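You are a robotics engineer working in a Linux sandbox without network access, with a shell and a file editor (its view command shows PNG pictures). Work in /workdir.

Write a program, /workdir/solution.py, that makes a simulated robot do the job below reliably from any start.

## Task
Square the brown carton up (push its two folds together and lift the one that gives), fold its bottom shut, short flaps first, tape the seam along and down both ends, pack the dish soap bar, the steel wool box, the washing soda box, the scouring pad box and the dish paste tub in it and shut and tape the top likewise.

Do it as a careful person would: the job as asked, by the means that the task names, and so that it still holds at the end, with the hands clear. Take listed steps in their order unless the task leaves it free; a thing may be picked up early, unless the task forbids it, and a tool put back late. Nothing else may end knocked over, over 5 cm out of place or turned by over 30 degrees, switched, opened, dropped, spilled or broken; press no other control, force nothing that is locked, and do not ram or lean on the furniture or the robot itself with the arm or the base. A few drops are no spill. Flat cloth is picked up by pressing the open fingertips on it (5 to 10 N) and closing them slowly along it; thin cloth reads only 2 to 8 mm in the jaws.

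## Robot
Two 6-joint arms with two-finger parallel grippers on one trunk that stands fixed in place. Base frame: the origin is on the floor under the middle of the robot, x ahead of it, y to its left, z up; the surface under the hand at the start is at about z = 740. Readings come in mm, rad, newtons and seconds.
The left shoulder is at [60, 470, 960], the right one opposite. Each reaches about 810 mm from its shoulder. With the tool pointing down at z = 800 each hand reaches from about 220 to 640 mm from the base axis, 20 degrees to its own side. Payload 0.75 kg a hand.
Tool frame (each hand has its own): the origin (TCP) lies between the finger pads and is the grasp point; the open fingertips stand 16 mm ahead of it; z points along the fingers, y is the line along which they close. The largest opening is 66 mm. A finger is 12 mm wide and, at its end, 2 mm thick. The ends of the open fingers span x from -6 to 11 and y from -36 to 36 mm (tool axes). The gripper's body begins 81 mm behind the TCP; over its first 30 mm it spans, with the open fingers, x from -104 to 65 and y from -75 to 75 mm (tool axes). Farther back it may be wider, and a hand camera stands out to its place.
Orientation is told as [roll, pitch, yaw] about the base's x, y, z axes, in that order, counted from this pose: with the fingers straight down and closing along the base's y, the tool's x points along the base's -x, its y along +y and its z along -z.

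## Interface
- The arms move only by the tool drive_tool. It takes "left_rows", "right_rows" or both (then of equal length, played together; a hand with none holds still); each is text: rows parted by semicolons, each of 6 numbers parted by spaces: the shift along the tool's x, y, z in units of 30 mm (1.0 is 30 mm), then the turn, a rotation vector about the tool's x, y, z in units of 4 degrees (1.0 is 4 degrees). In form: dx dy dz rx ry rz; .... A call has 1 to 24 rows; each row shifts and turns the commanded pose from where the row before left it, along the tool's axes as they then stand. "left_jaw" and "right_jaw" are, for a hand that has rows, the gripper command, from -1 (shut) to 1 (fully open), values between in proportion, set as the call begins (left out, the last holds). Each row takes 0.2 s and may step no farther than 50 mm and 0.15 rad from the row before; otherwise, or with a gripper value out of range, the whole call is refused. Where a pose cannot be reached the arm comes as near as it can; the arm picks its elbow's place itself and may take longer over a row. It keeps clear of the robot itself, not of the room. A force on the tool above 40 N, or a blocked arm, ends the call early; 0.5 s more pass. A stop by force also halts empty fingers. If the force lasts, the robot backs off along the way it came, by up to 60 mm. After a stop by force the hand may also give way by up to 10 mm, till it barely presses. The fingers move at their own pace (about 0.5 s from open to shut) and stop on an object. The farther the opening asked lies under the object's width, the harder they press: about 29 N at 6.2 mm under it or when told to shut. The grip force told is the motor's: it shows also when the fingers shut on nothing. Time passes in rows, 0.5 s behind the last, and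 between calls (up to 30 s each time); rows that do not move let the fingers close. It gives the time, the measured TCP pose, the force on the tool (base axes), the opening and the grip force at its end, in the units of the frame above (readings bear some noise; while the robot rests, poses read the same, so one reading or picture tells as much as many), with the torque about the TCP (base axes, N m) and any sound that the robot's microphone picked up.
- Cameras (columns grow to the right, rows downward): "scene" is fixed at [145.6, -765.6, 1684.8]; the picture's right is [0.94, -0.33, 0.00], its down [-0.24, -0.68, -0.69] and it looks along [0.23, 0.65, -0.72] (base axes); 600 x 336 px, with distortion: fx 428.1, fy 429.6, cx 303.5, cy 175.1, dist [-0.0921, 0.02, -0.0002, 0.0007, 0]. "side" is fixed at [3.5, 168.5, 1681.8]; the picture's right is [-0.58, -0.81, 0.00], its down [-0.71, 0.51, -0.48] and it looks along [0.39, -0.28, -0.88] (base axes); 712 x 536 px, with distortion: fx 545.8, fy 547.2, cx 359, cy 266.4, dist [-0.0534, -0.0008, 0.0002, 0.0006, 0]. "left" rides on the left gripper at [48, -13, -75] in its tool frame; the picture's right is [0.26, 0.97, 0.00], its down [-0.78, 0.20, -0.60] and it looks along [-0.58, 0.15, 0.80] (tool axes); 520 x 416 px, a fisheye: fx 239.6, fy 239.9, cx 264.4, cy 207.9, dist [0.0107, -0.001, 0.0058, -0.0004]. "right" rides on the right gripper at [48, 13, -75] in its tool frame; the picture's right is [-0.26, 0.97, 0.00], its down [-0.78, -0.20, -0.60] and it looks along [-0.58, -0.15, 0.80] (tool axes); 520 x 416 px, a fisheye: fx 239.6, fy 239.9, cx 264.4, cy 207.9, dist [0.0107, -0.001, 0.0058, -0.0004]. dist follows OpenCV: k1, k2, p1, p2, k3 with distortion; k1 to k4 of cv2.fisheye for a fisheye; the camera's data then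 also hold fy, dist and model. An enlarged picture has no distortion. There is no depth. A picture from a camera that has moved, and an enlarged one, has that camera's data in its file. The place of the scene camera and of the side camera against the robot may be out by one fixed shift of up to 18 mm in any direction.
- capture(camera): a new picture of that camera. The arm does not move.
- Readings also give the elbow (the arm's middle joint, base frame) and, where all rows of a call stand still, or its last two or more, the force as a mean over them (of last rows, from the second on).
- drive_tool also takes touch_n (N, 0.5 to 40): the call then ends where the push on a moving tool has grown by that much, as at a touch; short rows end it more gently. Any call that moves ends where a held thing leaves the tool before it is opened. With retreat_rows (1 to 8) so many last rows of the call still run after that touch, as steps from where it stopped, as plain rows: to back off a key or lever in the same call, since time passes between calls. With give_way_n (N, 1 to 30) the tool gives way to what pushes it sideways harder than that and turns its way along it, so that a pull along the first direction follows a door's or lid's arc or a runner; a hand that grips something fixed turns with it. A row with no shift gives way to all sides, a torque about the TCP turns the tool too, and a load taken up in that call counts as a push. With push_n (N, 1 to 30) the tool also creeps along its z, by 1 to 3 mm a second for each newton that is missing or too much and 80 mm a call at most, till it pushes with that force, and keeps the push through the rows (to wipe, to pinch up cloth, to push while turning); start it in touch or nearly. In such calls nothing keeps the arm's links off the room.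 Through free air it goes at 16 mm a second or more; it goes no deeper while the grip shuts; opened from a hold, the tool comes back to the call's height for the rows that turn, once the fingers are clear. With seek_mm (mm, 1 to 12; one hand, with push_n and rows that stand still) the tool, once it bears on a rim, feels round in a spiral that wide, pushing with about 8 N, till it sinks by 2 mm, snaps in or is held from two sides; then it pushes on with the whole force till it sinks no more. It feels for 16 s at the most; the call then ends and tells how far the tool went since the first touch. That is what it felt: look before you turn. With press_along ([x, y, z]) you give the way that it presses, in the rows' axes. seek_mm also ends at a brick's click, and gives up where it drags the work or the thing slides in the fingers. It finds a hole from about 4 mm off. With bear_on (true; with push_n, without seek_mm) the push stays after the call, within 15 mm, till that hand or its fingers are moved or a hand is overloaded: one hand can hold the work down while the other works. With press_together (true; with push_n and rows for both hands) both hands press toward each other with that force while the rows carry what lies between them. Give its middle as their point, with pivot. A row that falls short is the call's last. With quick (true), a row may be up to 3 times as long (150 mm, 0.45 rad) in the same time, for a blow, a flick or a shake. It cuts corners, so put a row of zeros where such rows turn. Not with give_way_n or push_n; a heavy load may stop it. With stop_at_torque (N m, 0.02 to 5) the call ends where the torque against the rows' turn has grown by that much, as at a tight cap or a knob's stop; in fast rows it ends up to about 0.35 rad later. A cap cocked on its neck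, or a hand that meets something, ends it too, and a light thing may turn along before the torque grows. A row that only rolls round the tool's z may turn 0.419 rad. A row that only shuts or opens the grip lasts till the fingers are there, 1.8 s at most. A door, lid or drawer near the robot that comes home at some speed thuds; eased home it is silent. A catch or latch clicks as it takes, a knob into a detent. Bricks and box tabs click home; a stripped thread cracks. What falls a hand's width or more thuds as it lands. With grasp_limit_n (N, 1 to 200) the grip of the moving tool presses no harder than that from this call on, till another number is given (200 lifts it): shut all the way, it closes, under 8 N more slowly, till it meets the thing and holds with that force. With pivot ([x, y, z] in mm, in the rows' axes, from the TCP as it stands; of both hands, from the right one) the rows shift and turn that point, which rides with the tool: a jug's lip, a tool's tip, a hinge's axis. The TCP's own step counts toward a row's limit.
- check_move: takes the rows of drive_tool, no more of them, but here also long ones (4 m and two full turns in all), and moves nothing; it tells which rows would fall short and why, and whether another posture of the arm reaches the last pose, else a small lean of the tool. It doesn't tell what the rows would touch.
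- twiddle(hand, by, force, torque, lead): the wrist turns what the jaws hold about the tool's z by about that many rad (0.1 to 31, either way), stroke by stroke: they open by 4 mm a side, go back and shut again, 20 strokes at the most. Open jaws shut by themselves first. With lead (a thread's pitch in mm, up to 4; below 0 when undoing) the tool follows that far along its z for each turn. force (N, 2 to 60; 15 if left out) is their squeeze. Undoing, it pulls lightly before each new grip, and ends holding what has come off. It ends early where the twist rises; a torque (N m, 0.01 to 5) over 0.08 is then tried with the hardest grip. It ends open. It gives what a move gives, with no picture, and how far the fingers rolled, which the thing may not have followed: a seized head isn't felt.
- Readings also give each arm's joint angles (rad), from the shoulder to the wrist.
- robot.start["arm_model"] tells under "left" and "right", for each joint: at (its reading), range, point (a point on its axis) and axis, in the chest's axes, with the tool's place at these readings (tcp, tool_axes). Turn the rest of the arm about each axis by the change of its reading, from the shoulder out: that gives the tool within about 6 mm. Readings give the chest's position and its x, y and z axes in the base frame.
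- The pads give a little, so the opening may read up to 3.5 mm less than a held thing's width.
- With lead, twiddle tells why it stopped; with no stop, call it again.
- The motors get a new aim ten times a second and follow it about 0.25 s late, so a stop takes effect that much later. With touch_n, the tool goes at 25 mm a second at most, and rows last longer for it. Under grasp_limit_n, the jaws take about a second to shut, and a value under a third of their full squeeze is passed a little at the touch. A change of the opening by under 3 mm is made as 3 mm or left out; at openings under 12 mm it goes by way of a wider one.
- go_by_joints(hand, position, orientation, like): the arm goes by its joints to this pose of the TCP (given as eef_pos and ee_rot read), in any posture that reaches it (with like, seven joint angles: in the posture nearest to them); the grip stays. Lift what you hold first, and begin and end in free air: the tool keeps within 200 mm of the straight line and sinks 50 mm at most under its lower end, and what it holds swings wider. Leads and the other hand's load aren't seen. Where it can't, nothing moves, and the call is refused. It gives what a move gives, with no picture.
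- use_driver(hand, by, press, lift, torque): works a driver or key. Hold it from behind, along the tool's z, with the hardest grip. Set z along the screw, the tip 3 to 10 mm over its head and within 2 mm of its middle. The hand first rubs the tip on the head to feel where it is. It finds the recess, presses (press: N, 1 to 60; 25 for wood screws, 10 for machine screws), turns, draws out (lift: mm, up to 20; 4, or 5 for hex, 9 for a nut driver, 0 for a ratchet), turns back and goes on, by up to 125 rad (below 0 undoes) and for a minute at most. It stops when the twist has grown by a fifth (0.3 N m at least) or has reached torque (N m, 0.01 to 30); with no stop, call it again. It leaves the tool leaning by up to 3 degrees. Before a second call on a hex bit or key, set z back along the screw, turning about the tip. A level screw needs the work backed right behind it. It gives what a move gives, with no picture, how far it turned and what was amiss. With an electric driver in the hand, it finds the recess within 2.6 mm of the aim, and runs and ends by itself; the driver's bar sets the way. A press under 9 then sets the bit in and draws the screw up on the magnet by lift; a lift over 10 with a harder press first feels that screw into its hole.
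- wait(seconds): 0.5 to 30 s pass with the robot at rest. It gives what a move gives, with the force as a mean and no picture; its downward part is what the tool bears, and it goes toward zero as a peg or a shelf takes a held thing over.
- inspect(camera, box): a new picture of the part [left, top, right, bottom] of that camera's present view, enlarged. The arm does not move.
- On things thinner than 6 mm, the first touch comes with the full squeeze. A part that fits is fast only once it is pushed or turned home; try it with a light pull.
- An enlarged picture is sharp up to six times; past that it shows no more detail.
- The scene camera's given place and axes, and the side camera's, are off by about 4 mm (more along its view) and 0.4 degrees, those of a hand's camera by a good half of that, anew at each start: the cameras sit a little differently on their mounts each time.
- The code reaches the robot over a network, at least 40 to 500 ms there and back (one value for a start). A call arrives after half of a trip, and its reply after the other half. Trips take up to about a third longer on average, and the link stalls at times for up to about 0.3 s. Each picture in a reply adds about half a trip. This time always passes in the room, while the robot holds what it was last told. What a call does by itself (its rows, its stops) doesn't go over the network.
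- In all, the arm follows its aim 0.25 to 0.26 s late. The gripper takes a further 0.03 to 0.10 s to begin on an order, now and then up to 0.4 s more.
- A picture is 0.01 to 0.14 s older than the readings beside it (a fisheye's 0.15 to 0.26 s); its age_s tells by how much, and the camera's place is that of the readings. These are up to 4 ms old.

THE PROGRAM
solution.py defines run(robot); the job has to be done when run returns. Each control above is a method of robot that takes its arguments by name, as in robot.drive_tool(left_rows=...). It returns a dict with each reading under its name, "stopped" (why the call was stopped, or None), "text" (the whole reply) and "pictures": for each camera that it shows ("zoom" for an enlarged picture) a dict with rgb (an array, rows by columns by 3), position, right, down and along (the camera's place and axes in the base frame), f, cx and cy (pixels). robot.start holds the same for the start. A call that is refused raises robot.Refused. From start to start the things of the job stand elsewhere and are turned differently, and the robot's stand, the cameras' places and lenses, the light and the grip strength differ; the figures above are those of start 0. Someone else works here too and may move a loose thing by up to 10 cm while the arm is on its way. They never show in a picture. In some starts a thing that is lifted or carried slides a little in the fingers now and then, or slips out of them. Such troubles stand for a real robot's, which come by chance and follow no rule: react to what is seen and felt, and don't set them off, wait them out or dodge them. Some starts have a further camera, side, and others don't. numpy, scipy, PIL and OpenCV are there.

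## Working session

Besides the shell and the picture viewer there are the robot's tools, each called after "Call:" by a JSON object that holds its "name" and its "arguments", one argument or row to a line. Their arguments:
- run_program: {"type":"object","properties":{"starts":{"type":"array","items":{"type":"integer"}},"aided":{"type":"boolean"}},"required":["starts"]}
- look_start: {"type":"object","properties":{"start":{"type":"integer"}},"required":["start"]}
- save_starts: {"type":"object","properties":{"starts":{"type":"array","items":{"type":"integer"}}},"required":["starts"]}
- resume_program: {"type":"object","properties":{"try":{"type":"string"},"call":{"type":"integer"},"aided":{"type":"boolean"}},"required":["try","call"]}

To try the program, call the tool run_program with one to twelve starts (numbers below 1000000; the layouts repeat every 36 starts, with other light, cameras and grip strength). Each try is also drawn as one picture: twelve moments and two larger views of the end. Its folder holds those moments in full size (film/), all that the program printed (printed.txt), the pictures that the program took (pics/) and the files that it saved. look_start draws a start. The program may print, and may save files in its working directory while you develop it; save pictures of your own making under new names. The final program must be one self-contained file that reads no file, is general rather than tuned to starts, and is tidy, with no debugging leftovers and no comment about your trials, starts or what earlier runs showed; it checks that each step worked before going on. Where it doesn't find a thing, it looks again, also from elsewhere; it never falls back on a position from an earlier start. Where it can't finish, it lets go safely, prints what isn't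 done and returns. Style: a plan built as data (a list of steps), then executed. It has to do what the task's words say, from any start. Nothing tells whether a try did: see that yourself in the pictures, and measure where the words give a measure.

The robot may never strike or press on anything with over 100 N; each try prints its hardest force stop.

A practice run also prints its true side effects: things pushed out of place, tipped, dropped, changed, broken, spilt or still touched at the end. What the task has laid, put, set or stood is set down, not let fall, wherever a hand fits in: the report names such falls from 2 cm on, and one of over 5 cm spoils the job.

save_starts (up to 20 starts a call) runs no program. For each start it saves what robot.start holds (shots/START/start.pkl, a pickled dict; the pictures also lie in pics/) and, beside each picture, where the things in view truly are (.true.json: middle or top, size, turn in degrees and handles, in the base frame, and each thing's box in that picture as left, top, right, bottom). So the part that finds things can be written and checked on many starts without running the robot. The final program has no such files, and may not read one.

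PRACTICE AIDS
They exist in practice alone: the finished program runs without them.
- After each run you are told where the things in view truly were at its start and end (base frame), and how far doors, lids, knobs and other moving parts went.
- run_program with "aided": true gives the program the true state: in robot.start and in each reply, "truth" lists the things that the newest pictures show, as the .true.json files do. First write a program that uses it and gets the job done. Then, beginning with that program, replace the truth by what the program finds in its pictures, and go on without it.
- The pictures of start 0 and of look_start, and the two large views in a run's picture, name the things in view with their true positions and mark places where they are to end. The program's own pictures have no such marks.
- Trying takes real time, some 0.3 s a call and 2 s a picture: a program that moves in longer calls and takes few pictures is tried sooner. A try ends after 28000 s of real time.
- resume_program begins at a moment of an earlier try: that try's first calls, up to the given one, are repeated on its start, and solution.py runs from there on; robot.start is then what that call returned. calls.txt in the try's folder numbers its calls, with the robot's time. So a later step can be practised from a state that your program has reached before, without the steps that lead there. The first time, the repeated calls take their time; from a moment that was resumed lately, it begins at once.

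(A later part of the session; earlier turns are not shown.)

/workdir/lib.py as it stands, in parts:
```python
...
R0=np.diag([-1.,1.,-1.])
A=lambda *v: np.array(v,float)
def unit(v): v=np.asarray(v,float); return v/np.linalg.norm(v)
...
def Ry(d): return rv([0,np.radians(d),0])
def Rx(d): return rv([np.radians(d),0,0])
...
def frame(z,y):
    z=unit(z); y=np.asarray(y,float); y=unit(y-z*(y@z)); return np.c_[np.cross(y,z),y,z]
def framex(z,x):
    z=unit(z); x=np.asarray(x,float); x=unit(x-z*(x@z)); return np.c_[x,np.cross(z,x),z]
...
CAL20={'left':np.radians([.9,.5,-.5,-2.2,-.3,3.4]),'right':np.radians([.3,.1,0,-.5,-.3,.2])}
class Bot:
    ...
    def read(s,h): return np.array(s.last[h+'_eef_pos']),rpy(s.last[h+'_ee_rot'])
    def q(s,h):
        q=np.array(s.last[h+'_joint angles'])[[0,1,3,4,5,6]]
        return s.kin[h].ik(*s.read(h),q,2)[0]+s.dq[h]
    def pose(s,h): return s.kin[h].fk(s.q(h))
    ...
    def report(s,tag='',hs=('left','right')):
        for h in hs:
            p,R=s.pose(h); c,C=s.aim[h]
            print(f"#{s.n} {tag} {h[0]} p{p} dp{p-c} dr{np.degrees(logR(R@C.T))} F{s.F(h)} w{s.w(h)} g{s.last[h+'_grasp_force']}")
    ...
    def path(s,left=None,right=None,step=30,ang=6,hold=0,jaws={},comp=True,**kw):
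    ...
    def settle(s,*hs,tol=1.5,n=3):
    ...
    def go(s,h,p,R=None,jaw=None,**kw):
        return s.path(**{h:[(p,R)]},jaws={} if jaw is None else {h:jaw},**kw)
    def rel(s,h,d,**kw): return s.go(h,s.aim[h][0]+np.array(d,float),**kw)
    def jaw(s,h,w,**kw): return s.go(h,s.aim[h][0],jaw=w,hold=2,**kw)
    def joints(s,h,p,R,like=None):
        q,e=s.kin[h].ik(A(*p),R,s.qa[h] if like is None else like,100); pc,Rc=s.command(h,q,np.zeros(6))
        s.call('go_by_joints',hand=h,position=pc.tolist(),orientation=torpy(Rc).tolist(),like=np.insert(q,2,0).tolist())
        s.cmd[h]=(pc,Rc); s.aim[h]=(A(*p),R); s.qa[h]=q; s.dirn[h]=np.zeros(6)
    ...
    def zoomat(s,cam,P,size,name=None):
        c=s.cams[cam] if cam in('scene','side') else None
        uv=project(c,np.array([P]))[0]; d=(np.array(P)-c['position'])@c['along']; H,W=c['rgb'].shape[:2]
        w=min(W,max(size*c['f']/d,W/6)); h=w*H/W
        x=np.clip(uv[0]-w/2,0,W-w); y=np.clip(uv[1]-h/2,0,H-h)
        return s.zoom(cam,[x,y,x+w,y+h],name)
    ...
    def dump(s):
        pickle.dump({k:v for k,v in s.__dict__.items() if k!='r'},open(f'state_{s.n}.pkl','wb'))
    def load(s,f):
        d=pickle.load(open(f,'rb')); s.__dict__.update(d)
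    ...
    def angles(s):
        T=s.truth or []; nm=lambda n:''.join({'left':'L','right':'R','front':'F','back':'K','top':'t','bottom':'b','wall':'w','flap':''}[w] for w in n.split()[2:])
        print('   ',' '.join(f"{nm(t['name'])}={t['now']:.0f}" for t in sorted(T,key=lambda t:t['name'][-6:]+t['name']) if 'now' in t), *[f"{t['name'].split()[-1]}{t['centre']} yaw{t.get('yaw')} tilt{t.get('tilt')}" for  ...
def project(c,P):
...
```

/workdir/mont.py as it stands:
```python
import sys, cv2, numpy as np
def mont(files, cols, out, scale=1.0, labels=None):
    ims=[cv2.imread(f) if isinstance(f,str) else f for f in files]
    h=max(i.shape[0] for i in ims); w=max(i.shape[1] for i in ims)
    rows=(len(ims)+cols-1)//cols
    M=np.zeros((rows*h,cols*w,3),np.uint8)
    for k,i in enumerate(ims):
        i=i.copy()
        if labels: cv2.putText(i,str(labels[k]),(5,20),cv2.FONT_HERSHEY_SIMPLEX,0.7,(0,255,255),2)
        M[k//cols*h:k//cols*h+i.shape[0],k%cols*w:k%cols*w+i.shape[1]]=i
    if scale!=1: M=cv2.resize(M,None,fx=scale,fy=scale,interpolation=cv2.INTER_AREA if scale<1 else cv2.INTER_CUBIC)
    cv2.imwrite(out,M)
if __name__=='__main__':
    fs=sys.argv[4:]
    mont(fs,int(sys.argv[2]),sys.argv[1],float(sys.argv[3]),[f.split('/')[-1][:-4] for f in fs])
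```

View /workdir/v/b.png

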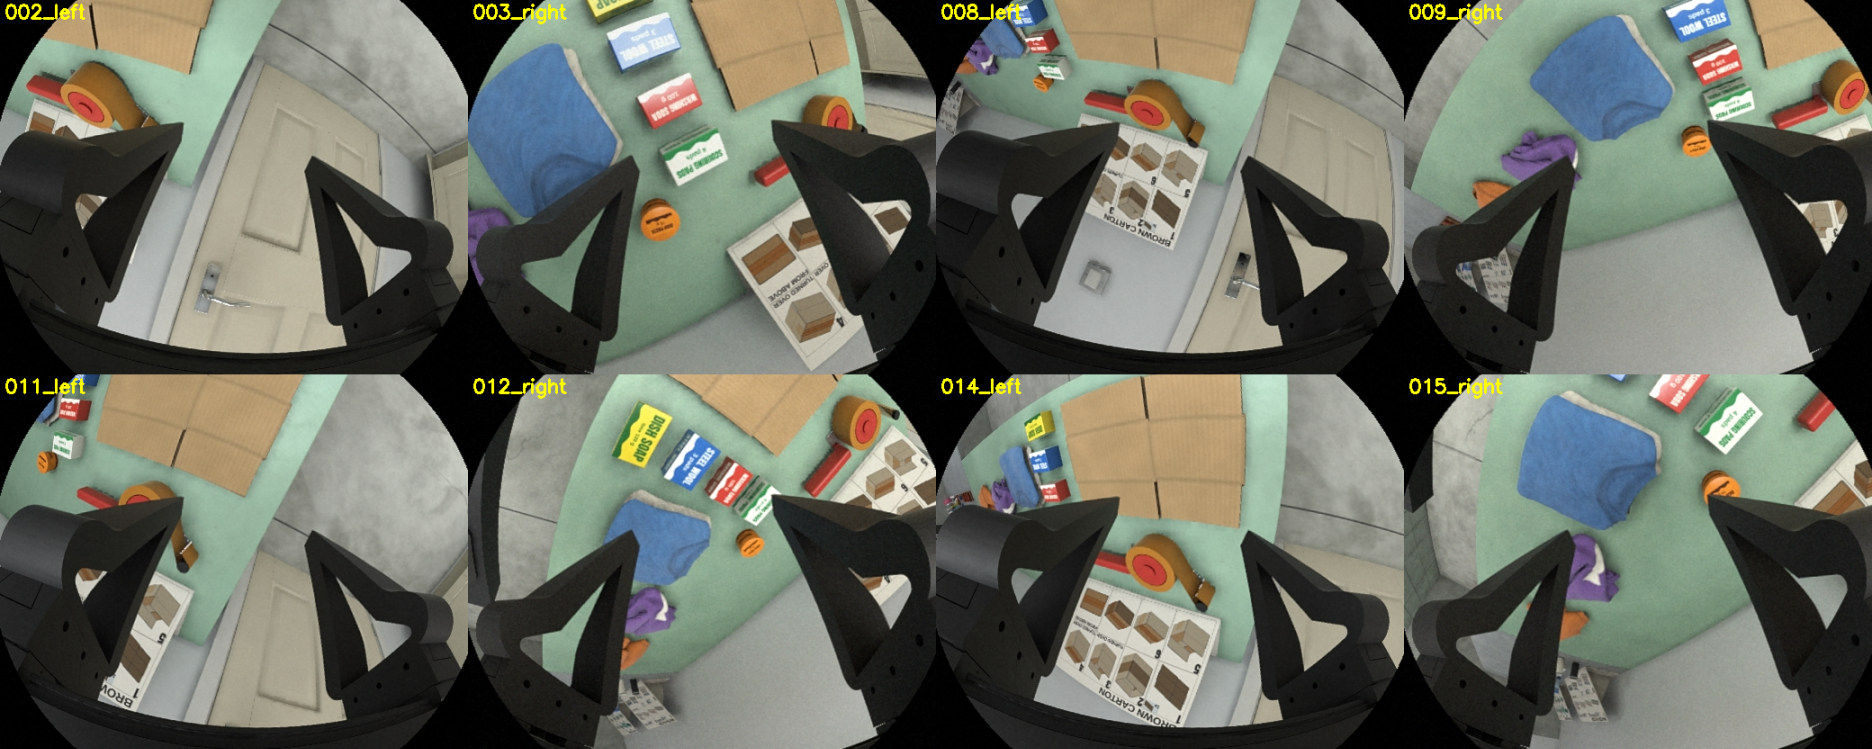

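```bash
cd /workdir
cat > solution.py <<'E'
import sys; sys.path.insert(0,'/workdir')
from lib import *
def T(psi,phi):
    a,f=np.radians([psi,phi]); return frame([np.cos(a)*np.cos(f),np.sin(a)*np.cos(f),-np.sin(f)],[-np.sin(a),np.cos(a),0])
def run(robot):
    b=Bot(robot); b.load('/workdir/runs/014_start20/state_29.pkl'); b.verbose=1
    b.zoomat('scene',A(895,-60,873),520,'board')
    al=np.radians(-35.5); U=A(np.sin(al),0,-np.cos(al)); V=A(0,1,0); Wv=np.cross(U,V)
    G=np.c_[U,V,Wv]; ro=-236*U-35.5*V
    def gun(P,psi,th):
        t=A(np.sin(np.radians(psi)),-np.cos(np.radians(psi)),0); n=A(0,0,1); c,s=np.cos(np.radians(th)),np.sin(np.radians(th))
        u=c*t+s*n; v=-s*t+c*n; R=np.c_[u,v,np.cross(u,v)]@G.T
        return P-R@ro,R
    def see(s=220):
        b.report('',['right']); p,R=b.pose('right'); P=p+R@ro
        b.zoomat('side',P+A(-10,10,10),s); g=[t for t in b.truth if 'tape' in t['name']]
        if g: d=R.T@(A(*g[0]['centre'])-p); print('roller',P,'gun in tool',d,g[0].get('tilt'),g[1:])
    t=A(.67,-.74,0); P=A(410,10,765)
    mv=lambda *L,**k: b.path(right=[gun(*x) for x in L],step=5,ang=2,hold=2,**k)
    mv((P+A(0,0,30),42,90)); see()
    mv((P+A(0,0,-45),42,90)); see()
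    mv((P+t*40+A(0,0,-35),42,90)); see()
    mv(*[(P+t*40+A(0,0,-25),42,th) for th in(80,70,60,50,40)]); see()
    mv((P+t*80+A(0,0,-25),42,40)); see()
    mv(*[(P+t*80+A(0,0,-25),42,th) for th in(30,20,10)]); see()
    mv((P+t*120+A(0,0,-25),42,10)); see()
E
```

```text
(no output)
```

Call:
{"name": "resume_program", "arguments": {
  "try": "014_start20",
  "call": 29,
  "aided": true
}}

```text
start 20: the program ran to its end; ended at 81 s after 17 calls; force stops 0; side effects: ct box left is still touched; ct gun is still touched; ct gun does not stay where it was left; picture: runs/016_start20/film.png
truly, at the start (base frame, mm): brown carton middle [441.0, 70.0, 742.0], turned -90.0 degrees; dish soap bar middle [344.0, -255.0, 755.0], turned -88.0 degrees; brown carton inside top [396.0, 70.0, 813.0], turned -90.0 degrees; steel wool box middle [425.0, -255.0, 760.0], turned -92.0 degrees; washing soda box middle [506.0, -255.0, 758.0], turned -89.0 degrees; scouring pad box middle [587.0, -255.0, 759.0], turned -91.0 degrees; dish paste tub middle [650.0, -343.0, 759.0], turned -104.0 degrees; brown carton left wall middle [441.0, 100.0, 748.0], turned to 2.0 degrees (shut 90.0, open 0.0); brown carton left bottom flap middle [359.0, 100.0, 748.0], turned to 0.0 degrees (shut 90.0, open 0.0); folded blue t-shirt middle [461.0, -424.0, 770.0], turned -89.0 degrees; brown carton front bottom flap middle [355.0, 70.0, 742.0], turned to 0.0 degrees (shut 90.0, open 0.0); folded cream t-shirt middle [467.0, -419.0, 750.0], turned -91.0 degrees; brown carton left top flap middle [523.0, 100.0, 748.0], turned to 0.0 degrees (shut 90.0, open 0.0); brown carton front top flap middle [527.0, 70.0, 742.0], turned to 0.0 degrees (shut 90.0, open 0.0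); brown carton back wall middle [441.0, -70.0, 751.0], turned to 178.0 degrees (shut 90.0, open 0.0); brown carton back bottom flap middle [355.0, -70.0, 751.0], turned to 0.0 degrees (shut 90.0, open 0.0)
truly, at the end (base frame, mm): brown carton middle [448.0, 63.0, 742.0], turned -91.0 degrees; dish soap bar middle [344.0, -255.0, 755.0], turned -88.0 degrees; brown carton inside top [403.0, 64.0, 813.0], turned -91.0 degrees; steel wool box middle [425.0, -255.0, 760.0], turned -92.0 degrees; washing soda box middle [506.0, -255.0, 758.0], turned -89.0 degrees; scouring pad box middle [586.0, -255.0, 759.0], turned -90.0 degrees; dish paste tub middle [650.0, -343.0, 759.0], turned -104.0 degrees; brown carton left wall middle [448.0, 93.0, 748.0], turned to 2.0 degrees (shut 90.0, open 0.0); brown carton left bottom flap middle [366.0, 94.0, 748.0], turned to 0.0 degrees (shut 90.0, open 0.0); brown carton left top flap middle [530.0, 92.0, 748.0], turned to 0.0 degrees (shut 90.0, open 0.0); brown carton front bottom flap middle [361.0, 64.0, 742.0], turned to 0.2 degrees (shut 90.0, open 0.0); brown carton front top flap middle [534.0, 62.0, 742.0], turned to 0.1 degrees (shut 90.0, open 0.0); red tape gun middle [583.0, -162.0, 893.0], turned 129.0 degrees; brown carton back wall middle [446.0, -77.0, 751.0], turned to 178.0 degrees (shut 90.0, open 0.0); brown carton back bottom flap middle [360.0, -76.0, 751.0], turned to 0.0 degrees (shut 90.0, open 0.0); brown carton back top flap middle [532.0, -78.0, 751.0], turned to 0.0 degrees (shut 90.0, open 0.0)
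truly, parts that move: brown carton left wall turns from 90 (shut) to 0 (open) degrees: 2 at the start, 2 to 2 on the way, 2 at the end; brown carton left bottom flap turns from 90 (shut) to 0 (open) degrees: 0 at the start, 0 to 0 on the way, 0 at the end; brown carton front bottom flap turns from 90 (shut) to 0 (open) degrees: 0 at the start, 0 to 0.2 on the way, 0.2 at the end; brown carton left top flap turns from 90 (shut) to 0 (open) degrees: 0 at the start, 0 to 0 on the way, 0 at the end; brown carton front top flap turns from 90 (shut) to 0 (open) degrees: 0 at the start, 0 to 0.1 on the way, 0.1 at the end; brown carton back wall turns from 90 (shut) to 0 (open) degrees: 178 at the start, 178 to 178 on the way, 178 at the end; brown carton back bottom flap turns from 90 (shut) to 0 (open) degrees: 0 at the start, 0 to 0 on the way, 0 at the end; brown carton back top flap turns from 90 (shut) to 0 (open) degrees: 0 at the start, 0 to 0 on the way, 0 at the end
#31  r p[ 385.4   36.8 1032.3] dp[-0.9  0.4  1.3] dr[ 0.3  0.1 -0.1] F[-4.6 -9.2 -6.8] w21.6 g33.2
roller [408.8  11.5 796.2] gun in tool [43.1 15.7 88.9] 87 []
#33  r p[385.5  47.2 999.7] dp[-0.7 10.8 43.7] dr[ 4.1 -3.8  1.8] F[ 2.1  8.3 25. ] w22.2 g32.8
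roller [425.4  38.7 764.5] gun in tool [50.8 11.9 84.1] 88 []
#35  r p[413.1  11.8 999.9] dp[ 0.1  5.  33.9] dr[ 3.  -2.8  1. ] F[3.  7.3 9.5] w22.2 g33.0
roller [448.7  -1.7 764.3] gun in tool [48.5 10.2 87. ] 87 []
#38  r p[ 547.  -135.6  934.3] dp[ 4.5  1.3 15.4] dr[ 1.3  0.3 -2. ] F[-8.8 -2.3  2.7] w21.6 g32.7
roller [444.6 -10.7 758.6] gun in tool [44.9 21.2 87.4] 88 []
#40  r p[ 571.2 -162.1  933.9] dp[ 1.9  4.5 15. ] dr[ 1.5  0.2 -1.6] F[-10.5  -1.1   2.4] w21.6 g32.7
roller [468.2 -37.4 758.5] gun in tool [44.6 21.2 87. ] 88 []
far 590 IKWARN #42 right minq5 1.16 err 64 dq 0.03 q [0.1, 1.22, 0.7, 1.44, 1.52, -0.55]
#43  r p[ 626.  -216.2  875.9] dp[11.   1.1 60. ] dr[-0.1 -6.8 -0.7] F[-13.1  -0.7  -2.4] w21.6 g33.1
roller [486.7 -46.5 782.3] gun in tool [45.7 17.2 88.2] 84 []
far 614 IKWARN #45 right minq5 1.53 err 160 dq 0.05 q [0.04, 1.22, 0.61, 1.41, 1.58, -0.51]
#45  r p[ 639.  -245.8  908.4] dp[-2.8  1.1 92.4] dr[-0.  -9.3 -0.3] F[ 2.5  0.6 -2.5] w21.6 g33.3
roller [502.6 -77.  809.1] gun in tool [48.  11.5 89.2] 83 []
```

```bash
cd /workdir; python3 mont.py v/a.png 4 0.65 runs/016_start20/0*_zside.png runs/016_start20/*board.png && echo ok
```

```text
ok
```

View /workdir/v/a.png

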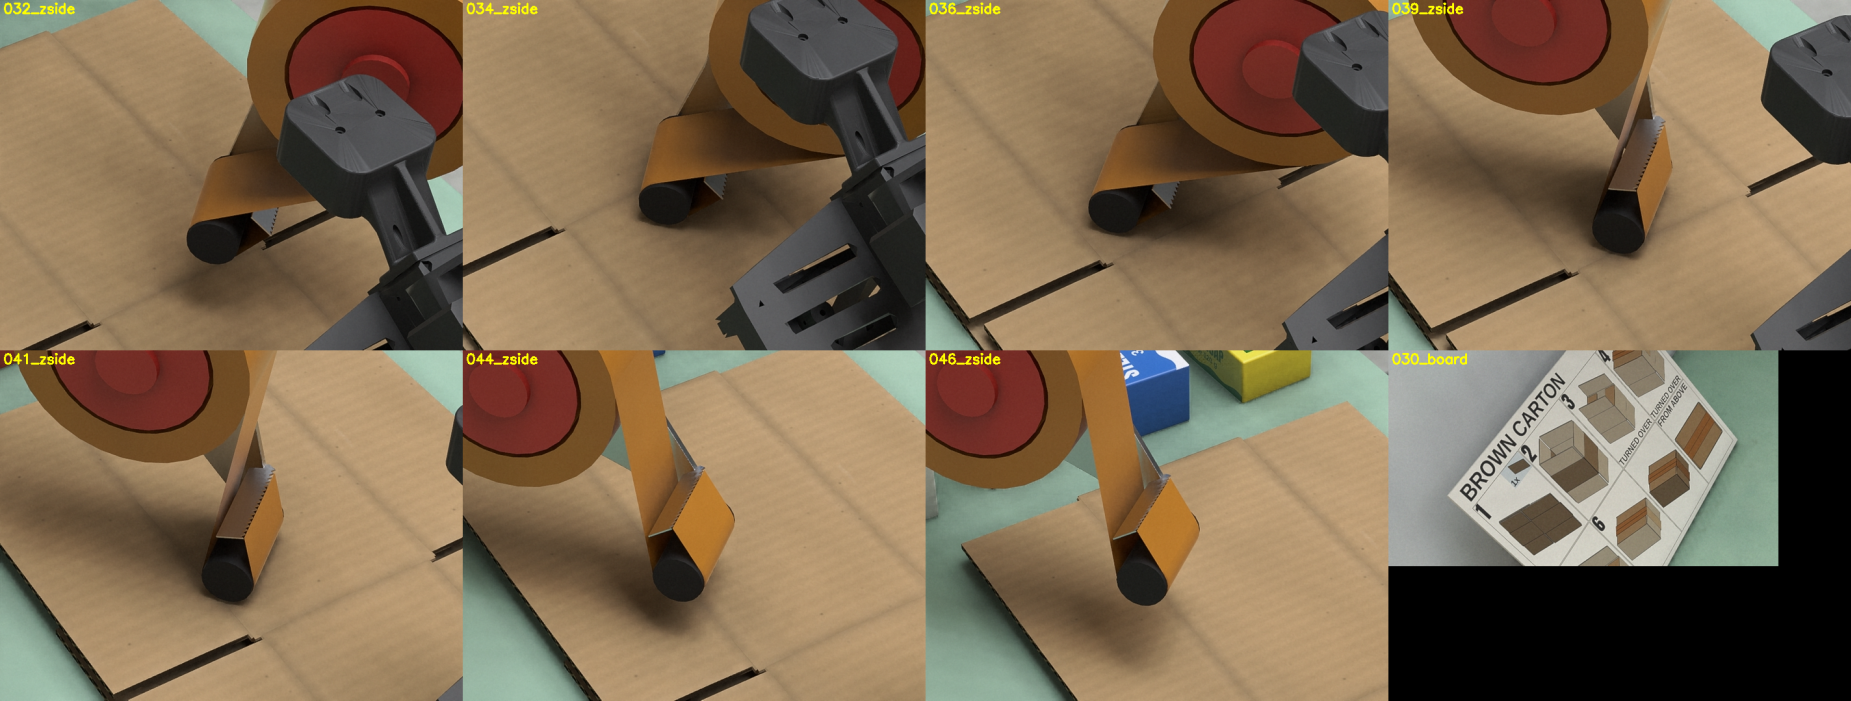

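```bash
cd /workdir
cat > solution.py <<'E'
import sys; sys.path.insert(0,'/workdir')
from lib import *
def run(robot):
    b=Bot(robot,CAL20); c=b.cams['side']; print(c['position'])
    P=A(420,200,1000); d=unit(P-c['position']); z=unit(A(0,0,-1)+d*d[2]); 
    print(d,z)
    for nm,R in (('yz',framex(z,d)),('xz',frame(z,-d))):
        b.go('left',P,R,hold=2); b.settle('left'); b.report('',['left']); print(b.q('left'))
        for w in (66,0) if nm=='yz' else (66,):
            b.jaw('left',w); p=b.zoomat('side',P-z*80,420,nm)
            pp,RR=b.pose('left'); ax=RR[:,1] if nm=='yz' else RR[:,0]
            a,t=np.meshgrid(np.arange(-130,130,.4),np.arange(-230,50,.4))
            uv=project(p,pp+a[...,None]*ax+t[...,None]*RR[:,2]).astype(np.float32)
            im=cv2.remap(p['rgb'],uv[...,0],uv[...,1],cv2.INTER_CUBIC); im=(255*(im/255.)**.6).astype(np.uint8)
            for k in range(-120,130,20): x=int((k+130)/.4); im[::4,x]=(255,255,0); cv2.putText(im,str(k),(x-12,690),0,.4,(255,0,0))
            for k in range(-220,50,20): y=int((k+230)/.4); im[y,::4]=(255,255,0); cv2.putText(im,str(k),(0,y),0,.4,(255,0,0))
            cv2.imwrite(f'g_{nm}{w}.png',im[:,:,::-1])
E
```

```text
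(no output)
```

Call:
{"name": "run_program", "arguments": {
  "starts": [20],
  "aided": true
}}

```text
start 20: the program ran to its end; ended at 16 s after 12 calls; force stops 0; side effects: none; picture: runs/017_start20/film.png
truly, at the start (base frame, mm): brown carton middle [441.0, 70.0, 742.0], turned -90.0 degrees; dish soap bar middle [344.0, -255.0, 755.0], turned -88.0 degrees; brown carton inside top [396.0, 70.0, 813.0], turned -90.0 degrees; steel wool box middle [425.0, -255.0, 760.0], turned -92.0 degrees; washing soda box middle [506.0, -255.0, 758.0], turned -89.0 degrees; scouring pad box middle [587.0, -255.0, 759.0], turned -91.0 degrees; dish paste tub middle [650.0, -343.0, 759.0], turned -104.0 degrees; brown carton left wall middle [441.0, 100.0, 748.0], turned to 2.0 degrees (shut 90.0, open 0.0); brown carton left bottom flap middle [359.0, 100.0, 748.0], turned to 0.0 degrees (shut 90.0, open 0.0); folded blue t-shirt middle [461.0, -424.0, 770.0], turned -89.0 degrees; brown carton front bottom flap middle [355.0, 70.0, 742.0], turned to 0.0 degrees (shut 90.0, open 0.0); folded cream t-shirt middle [467.0, -419.0, 750.0], turned -91.0 degrees; brown carton left top flap middle [523.0, 100.0, 748.0], turned to 0.0 degrees (shut 90.0, open 0.0); brown carton front top flap middle [527.0, 70.0, 742.0], turned to 0.0 degrees (shut 90.0, open 0.0); brown carton back wall middle [441.0, -70.0, 751.0], turned to 178.0 degrees (shut 90.0, open 0.0); brown carton back bottom flap middle [355.0, -70.0, 751.0], turned to 0.0 degrees (shut 90.0, open 0.0)
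truly, at the end (base frame, mm): brown carton middle [441.0, 70.0, 742.0], turned -90.0 degrees; dish soap bar middle [344.0, -255.0, 755.0], turned -88.0 degrees; brown carton inside top [396.0, 70.0, 813.0], turned -90.0 degrees; steel wool box middle [425.0, -255.0, 760.0], turned -92.0 degrees; washing soda box middle [506.0, -255.0, 758.0], turned -89.0 degrees; scouring pad box middle [587.0, -255.0, 759.0], turned -91.0 degrees; dish paste tub middle [650.0, -343.0, 759.0], turned -104.0 degrees; folded blue t-shirt middle [461.0, -424.0, 770.0], turned -89.0 degrees; folded cream t-shirt middle [467.0, -419.0, 750.0], turned -91.0 degrees; brown carton left wall middle [441.0, 100.0, 748.0], turned to 2.0 degrees (shut 90.0, open 0.0); brown carton left bottom flap middle [359.0, 100.0, 748.0], turned to 0.0 degrees (shut 90.0, open 0.0); brown carton left top flap middle [523.0, 100.0, 748.0], turned to 0.0 degrees (shut 90.0, open 0.0); brown carton front bottom flap middle [355.0, 70.0, 742.0], turned to 0.0 degrees (shut 90.0, open 0.0); brown carton right wall middle [441.0, -100.0, 744.0], turned to 2.0 degrees (shut 90.0, open 0.0); brown carton front top flap middle [527.0, 70.0, 742.0], turned to 0.0 degrees (shut 90.0, open 0.0); brown carton right bottom flap middle [359.0, -100.0, 744.0], turned to -0.0 degrees (shut 90.0, open 0.0)
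truly, parts that move: brown carton left wall turns from 90 (shut) to 0 (open) degrees: 2 at the start, 2 to 2 on the way, 2 at the end; brown carton left bottom flap turns from 90 (shut) to 0 (open) degrees: 0 at the start, 0 to 0 on the way, 0 at the end; brown carton front bottom flap turns from 90 (shut) to 0 (open) degrees: 0 at the start, 0 to 0 on the way, 0 at the end; brown carton left top flap turns from 90 (shut) to 0 (open) degrees: 0 at the start, 0 to 0 on the way, 0 at the end; brown carton front top flap turns from 90 (shut) to 0 (open) degrees: 0 at the start, 0 to 0 on the way, 0 at the end; brown carton back wall turns from 90 (shut) to 0 (open) degrees: 178 at the start, 178 to 178 on the way, 178 at the end; brown carton back bottom flap turns from 90 (shut) to 0 (open) degrees: 0 at the start, 0 to 0 on the way, 0 at the end; brown carton right wall turns from 90 (shut) to 0 (open) degrees: 2 at the start, 2 to 2 on the way, 2 at the end
[ 821.6  499.4 1379.7]
[-0.6 -0.5 -0.6] [ 0.5  0.4 -0.8]
#2  l p[ 419.9  200.6 1001.1] dp[-0.1  0.6  1.1] dr[ 0.1 -0.3  0.3] F[-0.2 -0.6  2.9] w66.0 g0.1
[ 0.9  0.3  1.5 -0.7  1.4  1.7]
#10  l p[ 419.5  198.3 1000.5] dp[-0.5 -1.7  0.5] dr[-0.1  0.1  0. ] F[ 0.5 -1.4  1.9] w0.0 g25.7
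[ 0.9  0.3  1.5 -0.7  1.4  0.1]
```

```bash
cd /workdir; python3 mont.py v/a.png 3 1 runs/017_start20/g_*.png && echo ok
```

```text
ok
```

View /workdir/v/a.png

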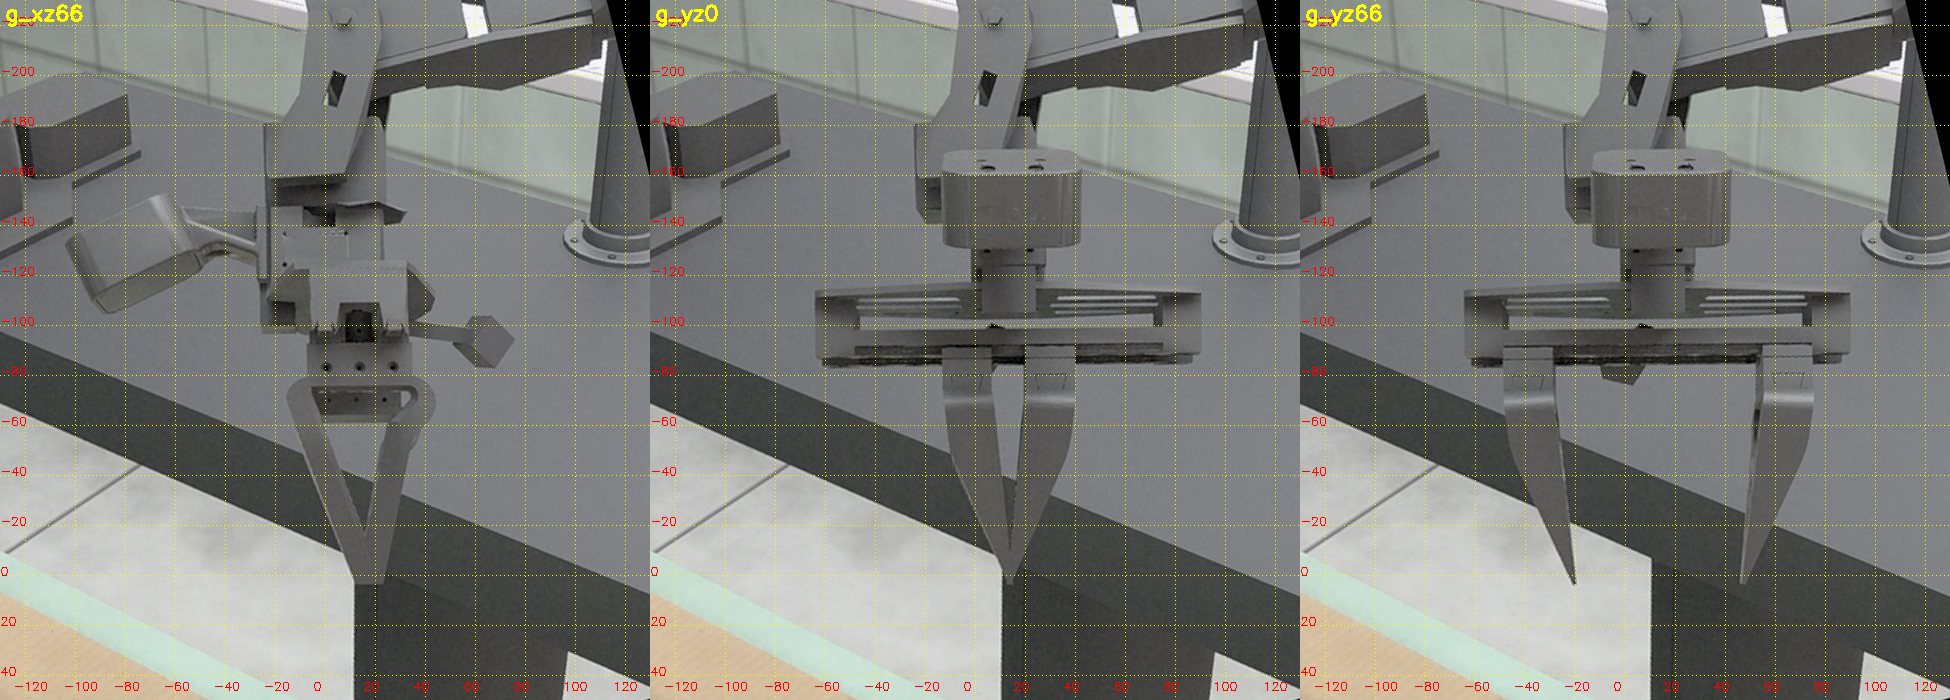

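```bash
cd /workdir
python3 - <<'E'
s=open('lib.py').read()
s+='''
def tip(P,R,y=0):
    return (np.asarray(P,float)-R@A(3,y,16),R)
'''
open('lib.py','w').write(s)
E
cat > solution.py <<'E'
import sys; sys.path.insert(0,'/workdir')
from lib import *
def run(robot):
    b=Bot(robot,CAL20); b.verbose=1
    def see(C=A(430,0,820),s=500): b.report(); b.zoomat('side',C,s); b.angles()
    X=441; sn=lambda a:np.sin(np.radians(a)); cs=lambda a:np.cos(np.radians(a))
    RL=frame([0,-.3,-1],[1,0,0])
    def RR(t,lean): return Ry(-lean)@Rx(t)@R0
    yh=lambda a:-30-40*min(1,a/80)
    def right(a,press=0):
        R=RR(np.interp(a,[0,30,90,141],[14,20,35,45]),np.interp(a,[0,60],[15,25]))
        dep=np.interp(a,[0,15,50,90],[6,9,24,36])
        h=140*sn(a)+6
        if a<=90:
            y=yh(a)-140*cs(a)+max(0,dep-np.interp(a,[0,20],[6,4]))/max(np.tan(np.radians(a)),.9)*(a>25)
            return tip([X,y,742+h-dep-press],R,-33)
        return tip([X,yh(a)-140*cs(a)+54,742+h-press],R,33)
    left=lambda a,dy=0,dz=0: tip([X,yh(a)+200+4+dy,743+dz],RL)
    r0=right(0)
    b.path(left=[left(0,15,100)],right=[(r0[0]+A(0,-10,200),r0[1]),(r0[0]+A(0,-10,60),r0[1])],jaws={'left':50})
    b.path(left=[left(0,15,0)],right=[(r0[0]+A(0,-10,0),r0[1])],step=10,hold=1); b.settle('left','right'); see()
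    b.path(left=[left(0,-3)],right=[(r0[0]+A(0,4,0),r0[1])],step=5,hold=1); b.report()
    for seg in (range(4,21,4),range(25,51,5),range(55,86,5)):
        b.path(left=[left(a,-3) for a in seg],right=[right(a) for a in seg],step=8,hold=1); see()
    b.path(right=[right(88,20)],step=8,hold=1); see(); b.dump()
    b.path(left=[left(88,100,30),left(88,200,150)],hold=1); see()
    for seg in (range(95,116,5),range(120,142,7)):
        b.path(right=[right(a,np.interp(a,[90,115,141],[20,12,0])) for a in seg],step=8,hold=2); see()
    b.rel('right',[0,-60,120],step=10,hold=1); see(); b.dump()
E
```

```text
(no output)
```

Call:
{"name": "run_program", "arguments": {
  "starts": [20],
  "aided": true
}}

```text
start 20: the program ran to its end; ended at 35 s after 21 calls; force stops 1, the hardest at 43 N; side effects: none; picture: runs/018_start20/film.png
truly, at the start (base frame, mm): brown carton middle [441.0, 70.0, 742.0], turned -90.0 degrees; dish soap bar middle [344.0, -255.0, 755.0], turned -88.0 degrees; brown carton inside top [396.0, 70.0, 813.0], turned -90.0 degrees; steel wool box middle [425.0, -255.0, 760.0], turned -92.0 degrees; washing soda box middle [506.0, -255.0, 758.0], turned -89.0 degrees; scouring pad box middle [587.0, -255.0, 759.0], turned -91.0 degrees; dish paste tub middle [650.0, -343.0, 759.0], turned -104.0 degrees; brown carton left wall middle [441.0, 100.0, 748.0], turned to 2.0 degrees (shut 90.0, open 0.0); brown carton left bottom flap middle [359.0, 100.0, 748.0], turned to 0.0 degrees (shut 90.0, open 0.0); folded blue t-shirt middle [461.0, -424.0, 770.0], turned -89.0 degrees; brown carton front bottom flap middle [355.0, 70.0, 742.0], turned to 0.0 degrees (shut 90.0, open 0.0); folded cream t-shirt middle [467.0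, -419.0, 750.0], turned -91.0 degrees; brown carton left top flap middle [523.0, 100.0, 748.0], turned to 0.0 degrees (shut 90.0, open 0.0); brown carton front top flap middle [527.0, 70.0, 742.0], turned to 0.0 degrees (shut 90.0, open 0.0); brown carton back wall middle [441.0, -70.0, 751.0], turned to 178.0 degrees (shut 90.0, open 0.0); brown carton back bottom flap middle [355.0, -70.0, 751.0], turned to 0.0 degrees (shut 90.0, open 0.0)
truly, at the end (base frame, mm): brown carton middle [439.0, 239.0, 742.0], turned -81.0 degrees; dish soap bar middle [344.0, -255.0, 755.0], turned -88.0 degrees; brown carton inside top [395.0, 231.0, 813.0], turned -81.0 degrees; steel wool box middle [425.0, -255.0, 760.0], turned -92.0 degrees; washing soda box middle [506.0, -255.0, 758.0], turned -89.0 degrees; scouring pad box middle [587.0, -255.0, 759.0], turned -91.0 degrees; dish paste tub middle [650.0, -343.0, 759.0], turned -104.0 degrees; brown carton left wall middle [434.0, 268.0, 748.0], turned to 2.0 degrees (shut 90.0, open 0.0); brown carton left top flap middle [515.0, 281.0, 748.0], turned to 0.0 degrees (shut 90.0, open 0.0); brown carton left bottom flap middle [353.0, 255.0, 748.0], turned to -0.2 degrees (shut 90.0, open 0.0); brown carton front top flap middle [524.0, 252.0, 742.0], turned to 0.2 degrees (shut 90.0, open 0.0); brown carton front bottom flap middle [353.0, 225.0, 742.0], turned to 0.7 degrees (shut 90.0, open 0.0); brown carton right wall middle [466.0, 70.0, 744.0], turned to 2.0 degrees (shut 90.0, open 0.0); brown carton back wall middle [461.0, 100.0, 751.0], turned to 178.0 degrees (shut 90.0, open 0.0); brown carton right bottom flap middle [384.0, 58.0, 744.0], turned to -0.0 degrees (shut 90.0, open 0.0); brown carton back bottom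 flap middle [376.0, 87.0, 751.0], turned to 0.0 degrees (shut 90.0, open 0.0)
truly, parts that move: brown carton left wall turns from 90 (shut) to 0 (open) degrees: 2 at the start, 2 to 2.1 on the way, 2 at the end; brown carton left bottom flap turns from 90 (shut) to 0 (open) degrees: 0 at the start, -0.2 to 0 on the way, -0.2 at the end; brown carton front bottom flap turns from 90 (shut) to 0 (open) degrees: 0 at the start, 0 to 0.7 on the way, 0.7 at the end; brown carton left top flap turns from 90 (shut) to 0 (open) degrees: 0 at the start, 0 to 0 on the way, 0 at the end; brown carton front top flap turns from 90 (shut) to 0 (open) degrees: 0 at the start, 0 to 0.2 on the way, 0.2 at the end; brown carton back wall turns from 90 (shut) to 0 (open) degrees: 178 at the start, 177.9 to 178 on the way, 178 at the end; brown carton back bottom flap turns from 90 (shut) to 0 (open) degrees: 0 at the start, 0 to 0 on the way, 0 at the end; brown carton right wall turns from 90 (shut) to 0 (open) degrees: 2 at the start, 2 to 2.1 on the way, 2 at the end
 -150.2  806. ] dp[ 1.1 -5.1 -3.8] dr[-0.9  0.4 -0.3] F[ 6.9  1.9 -4.1] w66.0 g0.1
    Kw=178 Kb=0 Lb=0 Rb=-0 Kt=0 Ft=0 Lt=0 Lw=2 Rw=2 carton[442.0, 60.0, 753.0] yaw-90.0 tilt7
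#8  l p[446.7 159.8 758.1] dp[ 5.7 12.  -1.1] dr[0.8 0.7 1.2] F[-4.4 14.2  7.8] w50.1 g0.0
#8  r p[ 438.8 -113.4  862.2] dp[ 6.3 -8.4  3.6] dr[-0.4 -0.5 -0.9] F[ -1.7 -10.1   1.6] w66.0 g0.1
    Kw=178 Kb=0 Lb=0 Rb=-0 Kt=0 Ft=0 Lt=0 Lw=2 Rw=2 carton[447.0, 60.0, 782.0] yaw-89.0 tilt24
#10  l p[445.8 148.  757.7] dp[ 4.8 15.3 -1.5] dr[1.1 1.  2.4] F[-13.1  23.2  11.7] w49.2 g0.1
#10  r p[448.4 -78.8 899.3] dp[ 18.1 -17.8  16.4] dr[ 0.5 -1.2 -2.6] F[ -9.5 -29.4  20.1] w66.0 g0.1
    Kw=178 Kb=0 Lb=0 Rb=-0 Kt=0 Ft=0 Lt=0 Lw=2 Rw=2 carton[448.0, 56.0, 796.0] yaw-87.0 tilt33
  [12] stopped in row 2 (right hand): the force on the tool passed its limit at 43 N (the readings are from after the stop); the commanded pose is now the measured one
#12 stop r p[451.6 -80.1 898.3] dp[0. 0. 0.] dr[ 0.4 -1.4 -3.3] F[ 0.  -0.3 -1.3] w66.0 g0.0
#12  l p[446.6 148.7 757.8] dp[ 5.6 16.  -1.4] dr[1.1 1.1 2.6] F[-1.9  3.2  5.8] w49.2 g0.0
#12  r p[451.6 -80.1 898.3] dp[0. 0. 0.] dr[ 0.4 -1.4 -3.3] F[ 0.  -0.3 -1.3] w66.0 g0.0
    Kw=178 Kb=0 Lb=0 Rb=-0 Kt=0 Ft=0 Lt=0 Lw=2 Rw=2 carton[449.0, 56.0, 796.0] yaw-87.0 tilt33
#14  l p[438.9 349.9 913.4] dp[-2.1 14.2  4.2] dr[0.5 0.7 2.8] F[-0.7  0.1 -4.4] w50.1 g0.0
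#14  r p[450.6 -79.4 898.4] dp[-1.   0.7  0.1] dr[ 0.4 -1.3 -3.1] F[ 0.4  0.2 -2.2] w66.0 g0.0
    Kw=178 Kb=0 Fb=0 Lb=0 Rb=-0 Kt=0 Ft=0 Lw=2 Rw=2 carton[449.0, 58.0, 795.0] yaw-87.0 tilt33
#16  l p[440.  350.1 915.1] dp[-1.  14.4  5.9] dr[0.5 0.6 2.7] F[ 0.9 -0.5 -3.8] w50.1 g0.2
#16  r p[470.7 -12.4 879.7] dp[ 23.2 -20.   23.6] dr[ 0.7 -1.8 -3. ] F[-5.4 -5.4  1.5] w66.0 g0.0
    Kw=178 Kb=0 Lb=0 Rb=-0 Kt=0 Lt=0 Lw=2 Rw=2 carton[444.0, 178.0, 763.0] yaw-81.0 tilt24 gun[661.0, -21.0, 769.0] yaw90.0 tilt0
#18  l p[440.3 350.2 916. ] dp[-0.7 14.4  6.8] dr[0.4 0.3 2.9] F[ 2.8 -1.2 -3.4] w50.1 g0.0
#18  r p[475.5  37.8 849.8] dp[ 26.7 -20.4  23.3] dr[ 0.7 -1.5 -3.1] F[-4.7 -5.1  4. ] w66.0 g0.0
    Kw=178 Kb=0 Lb=-0 Rb=-0 Kt=-1 Lt=0 Lw=2 Rw=2 carton[439.0, 239.0, 742.0] yaw-81.0 tilt0 gun[661.0, -21.0, 769.0] yaw90.0 tilt0
#20  l p[440.6 350.4 916.8] dp[-0.4 14.6  7.6] dr[0.4 0.2 2.8] F[ 2.2 -1.1 -2.6] w50.1 g0.0
#20  r p[466.3 -24.8 966.8] dp[ 17.5 -23.   20.3] dr[ 0.6 -1.  -2.9] F[ 7.2  5.7 -2.7] w66.0 g0.0
    Kw=178 Kb=0 Fb=1 Lb=-0 Rb=-0 Ft=0 Lt=0 Lw=2 Rw=2 carton[439.0, 239.0, 742.0] yaw-81.0 tilt0
```

```bash
cd /workdir; head -14 runs/018_start20/printed.txt | cut -c1-170; echo; cat runs/010_start20/solution.py; head -24 runs/010_start20/printed.txt | cut -c1-170
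```

```text
#3  l p[441.4 189.6 759.2] dp[ 0.4 -1.1 -0. ] dr[-0.1 -0.   0.3] F[-6.6  4.   2.1] w50.1 g0.0
#3  r p[ 436.7 -151.1  765.5] dp[-1.1  0.7 -0. ] dr[-0.2  0.1  0. ] F[1.2 0.5 2.1] w66.0 g0.0
    Kw=178 Kb=0 Fb=0 Lb=0 Rb=-0 Kt=0 Lt=0 Lw=2 Rw=2 carton[441.0, 70.0, 742.0] yaw-90.0 tilt0
#5  l p[442.6 175.6 758.3] dp[ 1.6  2.9 -0.9] dr[ 0.2 -0.1  0.4] F[-8.   8.1  3.4] w50.1 g0.1
#5  r p[ 439.8 -142.1  766.2] dp[ 1.9 -4.2  0.7] dr[-0.6  0.1 -0.4] F[-5.4 -7.8  4.2] w66.0 g0.1
#6  l p[442.5 166.2 758.3] dp[ 1.5  3.5 -0.9] dr[ 0.3 -0.1  0.4] F[-7.5  8.6  3.8] w50.1 g0.7
#6  r p[ 437.  -150.2  806. ] dp[ 1.1 -5.1 -3.8] dr[-0.9  0.4 -0.3] F[ 6.9  1.9 -4.1] w66.0 g0.1
    Kw=178 Kb=0 Lb=0 Rb=-0 Kt=0 Ft=0 Lt=0 Lw=2 Rw=2 carton[442.0, 60.0, 753.0] yaw-90.0 tilt7
#8  l p[446.7 159.8 758.1] dp[ 5.7 12.  -1.1] dr[0.8 0.7 1.2] F[-4.4 14.2  7.8] w50.1 g0.0
#8  r p[ 438.8 -113.4  862.2] dp[ 6.3 -8.4  3.6] dr[-0.4 -0.5 -0.9] F[ -1.7 -10.1   1.6] w66.0 g0.1
    Kw=178 Kb=0 Lb=0 Rb=-0 Kt=0 Ft=0 Lt=0 Lw=2 Rw=2 carton[447.0, 60.0, 782.0] yaw-89.0 tilt24
#10  l p[445.8 148.  757.7] dp[ 4.8 15.3 -1.5] dr[1.1 1.  2.4] F[-13.1  23.2  11.7] w49.2 g0.1
#10  r p[448.4 -78.8 899.3] dp[ 18.1 -17.8  16.4] dr[ 0.5 -1.2 -2.6] F[ -9.5 -29.4  20.1] w66.0 g0.1
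    Kw=178 Kb=0 Lb=0 Rb=-0 Kt=0 Ft=0 Lt=0 Lw=2 Rw=2 carton[448.0, 56.0, 796.0] yaw-87.0 tilt33

import sys; sys.path.insert(0,'/workdir')
from lib import *
def run(robot):
    b=Bot(robot,CAL20); C=A(441,0,800)
    def see(): b.zoomat('side',C,520); b.angles()
    RL=frame([0.,-0.3,-1],[1,0,0]); RR=frame([0.,0.15,-1],[-1,0,0])
    b.path(left=[([441,190,800],RL)],right=[([441,-187,800],RR)],jaws={'left':50,'right':50}); b.report()
    b.path(left=[([441,190,760],RL)],right=[([441,-187,758],RR)],step=10); b.report()
    b.settle('left','right'); b.report()
    b.path(left=[([441,178,760],RL)],right=[([441,-172,758],RR)],step=4); b.report(); see()
    for a0,a1 in((0,20),(20,45),(45,90),(90,120)):
        pts=[([441,-30-136*np.cos(np.radians(a)),756+134*np.sin(np.radians(a))],Rx(min(a,90)*0.4)@RR) for a in np.linspace(a0,a1,6)[1:]]
        b.path(right=pts,step=8); b.report(str(a1)); see()
    b.rel('right',[0,-100,0],step=8); see()
    b.rel('right',[0,-60,60],step=8); see()
    b.call('wait',seconds=10); see()
    b.dump()
#1  l p[440.4 188.7 802.5] dp[-0.6 -1.3  2.5] dr[-0.4 -0.2  0.1] F[ 1.6 -1.3  2.1] w50.1 g0.1
#1  r p[ 441.5 -187.7  800.2] dp[ 0.5 -0.7  0.2] dr[-0.2 -0.4  0.1] F[-5.1 -4.5  1.4] w50.1 g0.0
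#2  l p[438.6 189.3 762.3] dp[-2.4 -0.7  2.3] dr[-0.4  0.2 -0.1] F[-1.7  2.   3.1] w50.1 g0.0
#2  r p[ 442.2 -186.3  759. ] dp[1.2 0.7 1. ] dr[ 0.1 -0.5  0.3] F[0.7 0.9 3.2] w50.1 g0.1
#5  l p[441.4 189.7 759.4] dp[ 0.4 -0.3 -0.6] dr[ 0.1 -0.1 -0.3] F[ 7.2 -3.5 -3. ] w50.1 g0.0
#5  r p[ 440.5 -186.9  757.4] dp[-0.5  0.1 -0.6] dr[-0.1  0.1  0.2] F[ 0.9  1.  -3.2] w50.1 g0.0
#6  l p[441.7 177.8 759.3] dp[ 0.7 -0.2 -0.7] dr[ 0.2 -0.3 -0. ] F[-7.9  5.4  2. ] w50.1 g0.1
#6  r p[ 441.9 -173.9  759.2] dp[ 0.9 -1.9  1.2] dr[ 0.1 -0.2 -0.1] F[-8.  -7.2  3.1] w50.1 g0.1
    Kw=178 Kb=0 Fb=0 Lb=0 Rb=-0 Kt=0 Lt=0 Lw=2 Rw=2 carton[441.0, 71.0, 742.0] yaw-90.0 tilt0
#8 20 l p[443.3 180.5 758.1] dp[ 2.3  2.5 -1.9] dr[ 0.4 -0.2  0.1] F[-5.   9.4  3.3] w50.1 g0.1
#8 20 r p[ 445.8 -169.3  797.4] dp[  4.8 -11.5  -4.4] dr[-1.2  0.  -0.2] F[ 7.4 -3.7 -3.9] w50.1 g0.1
    Kw=178 Fb=0 Lb=0 Rb=-0 Kt=0 Ft=0 Lt=0 Lw=2 Rw=2 carton[442.0, 75.0, 752.0] yaw-90.0 tilt6
#10 45 l p[444.4 183.4 758. ] dp[ 3.4  5.4 -2. ] dr[ 0.6 -0.2  0.2] F[-3.4 10.2  5.7] w50.1 g0.4
#10 45 r p[ 446.  -134.4  851.9] dp[ 5.  -8.2  1.1] dr[-0.6 -0.3 -0.2] F[ 0.6 -6.2 -1.2] w50.1 g0.1
    Kw=136 Fb=0 Lb=0 Rb=-0 Kt=0 Lt=0 Rt=-0 Lw=44 Rw=44 carton[444.0, 76.0, 742.0] yaw-90.0 tilt0
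#12 90 l p[451.2 184.7 766.1] dp[10.2  6.7  6.1] dr[-0.3 -1.1  0.3] F[-4.  17.4 14.4] w50.4 g1.3
#12 90 r p[457.8 -45.8 895.2] dp[ 16.8 -15.8   5.2] dr[-0.6 -1.8 -1. ] F[ -5.5 -21.    7.9] w50.1 g0.1
    Kw=93 Lb=0 Rb=-0 Kt=0 Ft=0 Lt=0 Rt=-0 Lw=87 Rw=87 carton[444.0, 74.0, 742.0] yaw-90.0 tilt0
  [14] stops so far: 1, the hardest at 40 N | stopped in row 6 (right hand): the force on the tool passed its limit at 40 N (the readings are from after the stop)
#14 stop r p[468.2 -29.1 896. ] dp[0. 0. 0.] dr[ 0.  -2.3 -1.4] F[7.2 4.2 3.7] w50.1 g0.0
#14 120 l p[460.7 197.7 766.3] dp[19.7 19.7  6.3] dr[-0.2 -1.3  1.7] F[2.  0.5 2. ] w50.1 g0.1
#14 120 r p[468.2 -29.1 896. ] dp[0. 0. 0.] dr[ 0.  -2.3 -1.4] F[7.2 4.2 3.7] w50.1 g0.0
    Kw=86 Lb=0 Rb=-0 Kt=0 Ft=0 Lt=0 Rt=-0 Lw=94 Rw=94 carton[454.0, 74.0, 742.0] yaw-90.0 tilt0
  [16] stops so far: 1, the hardest at 40 N
```

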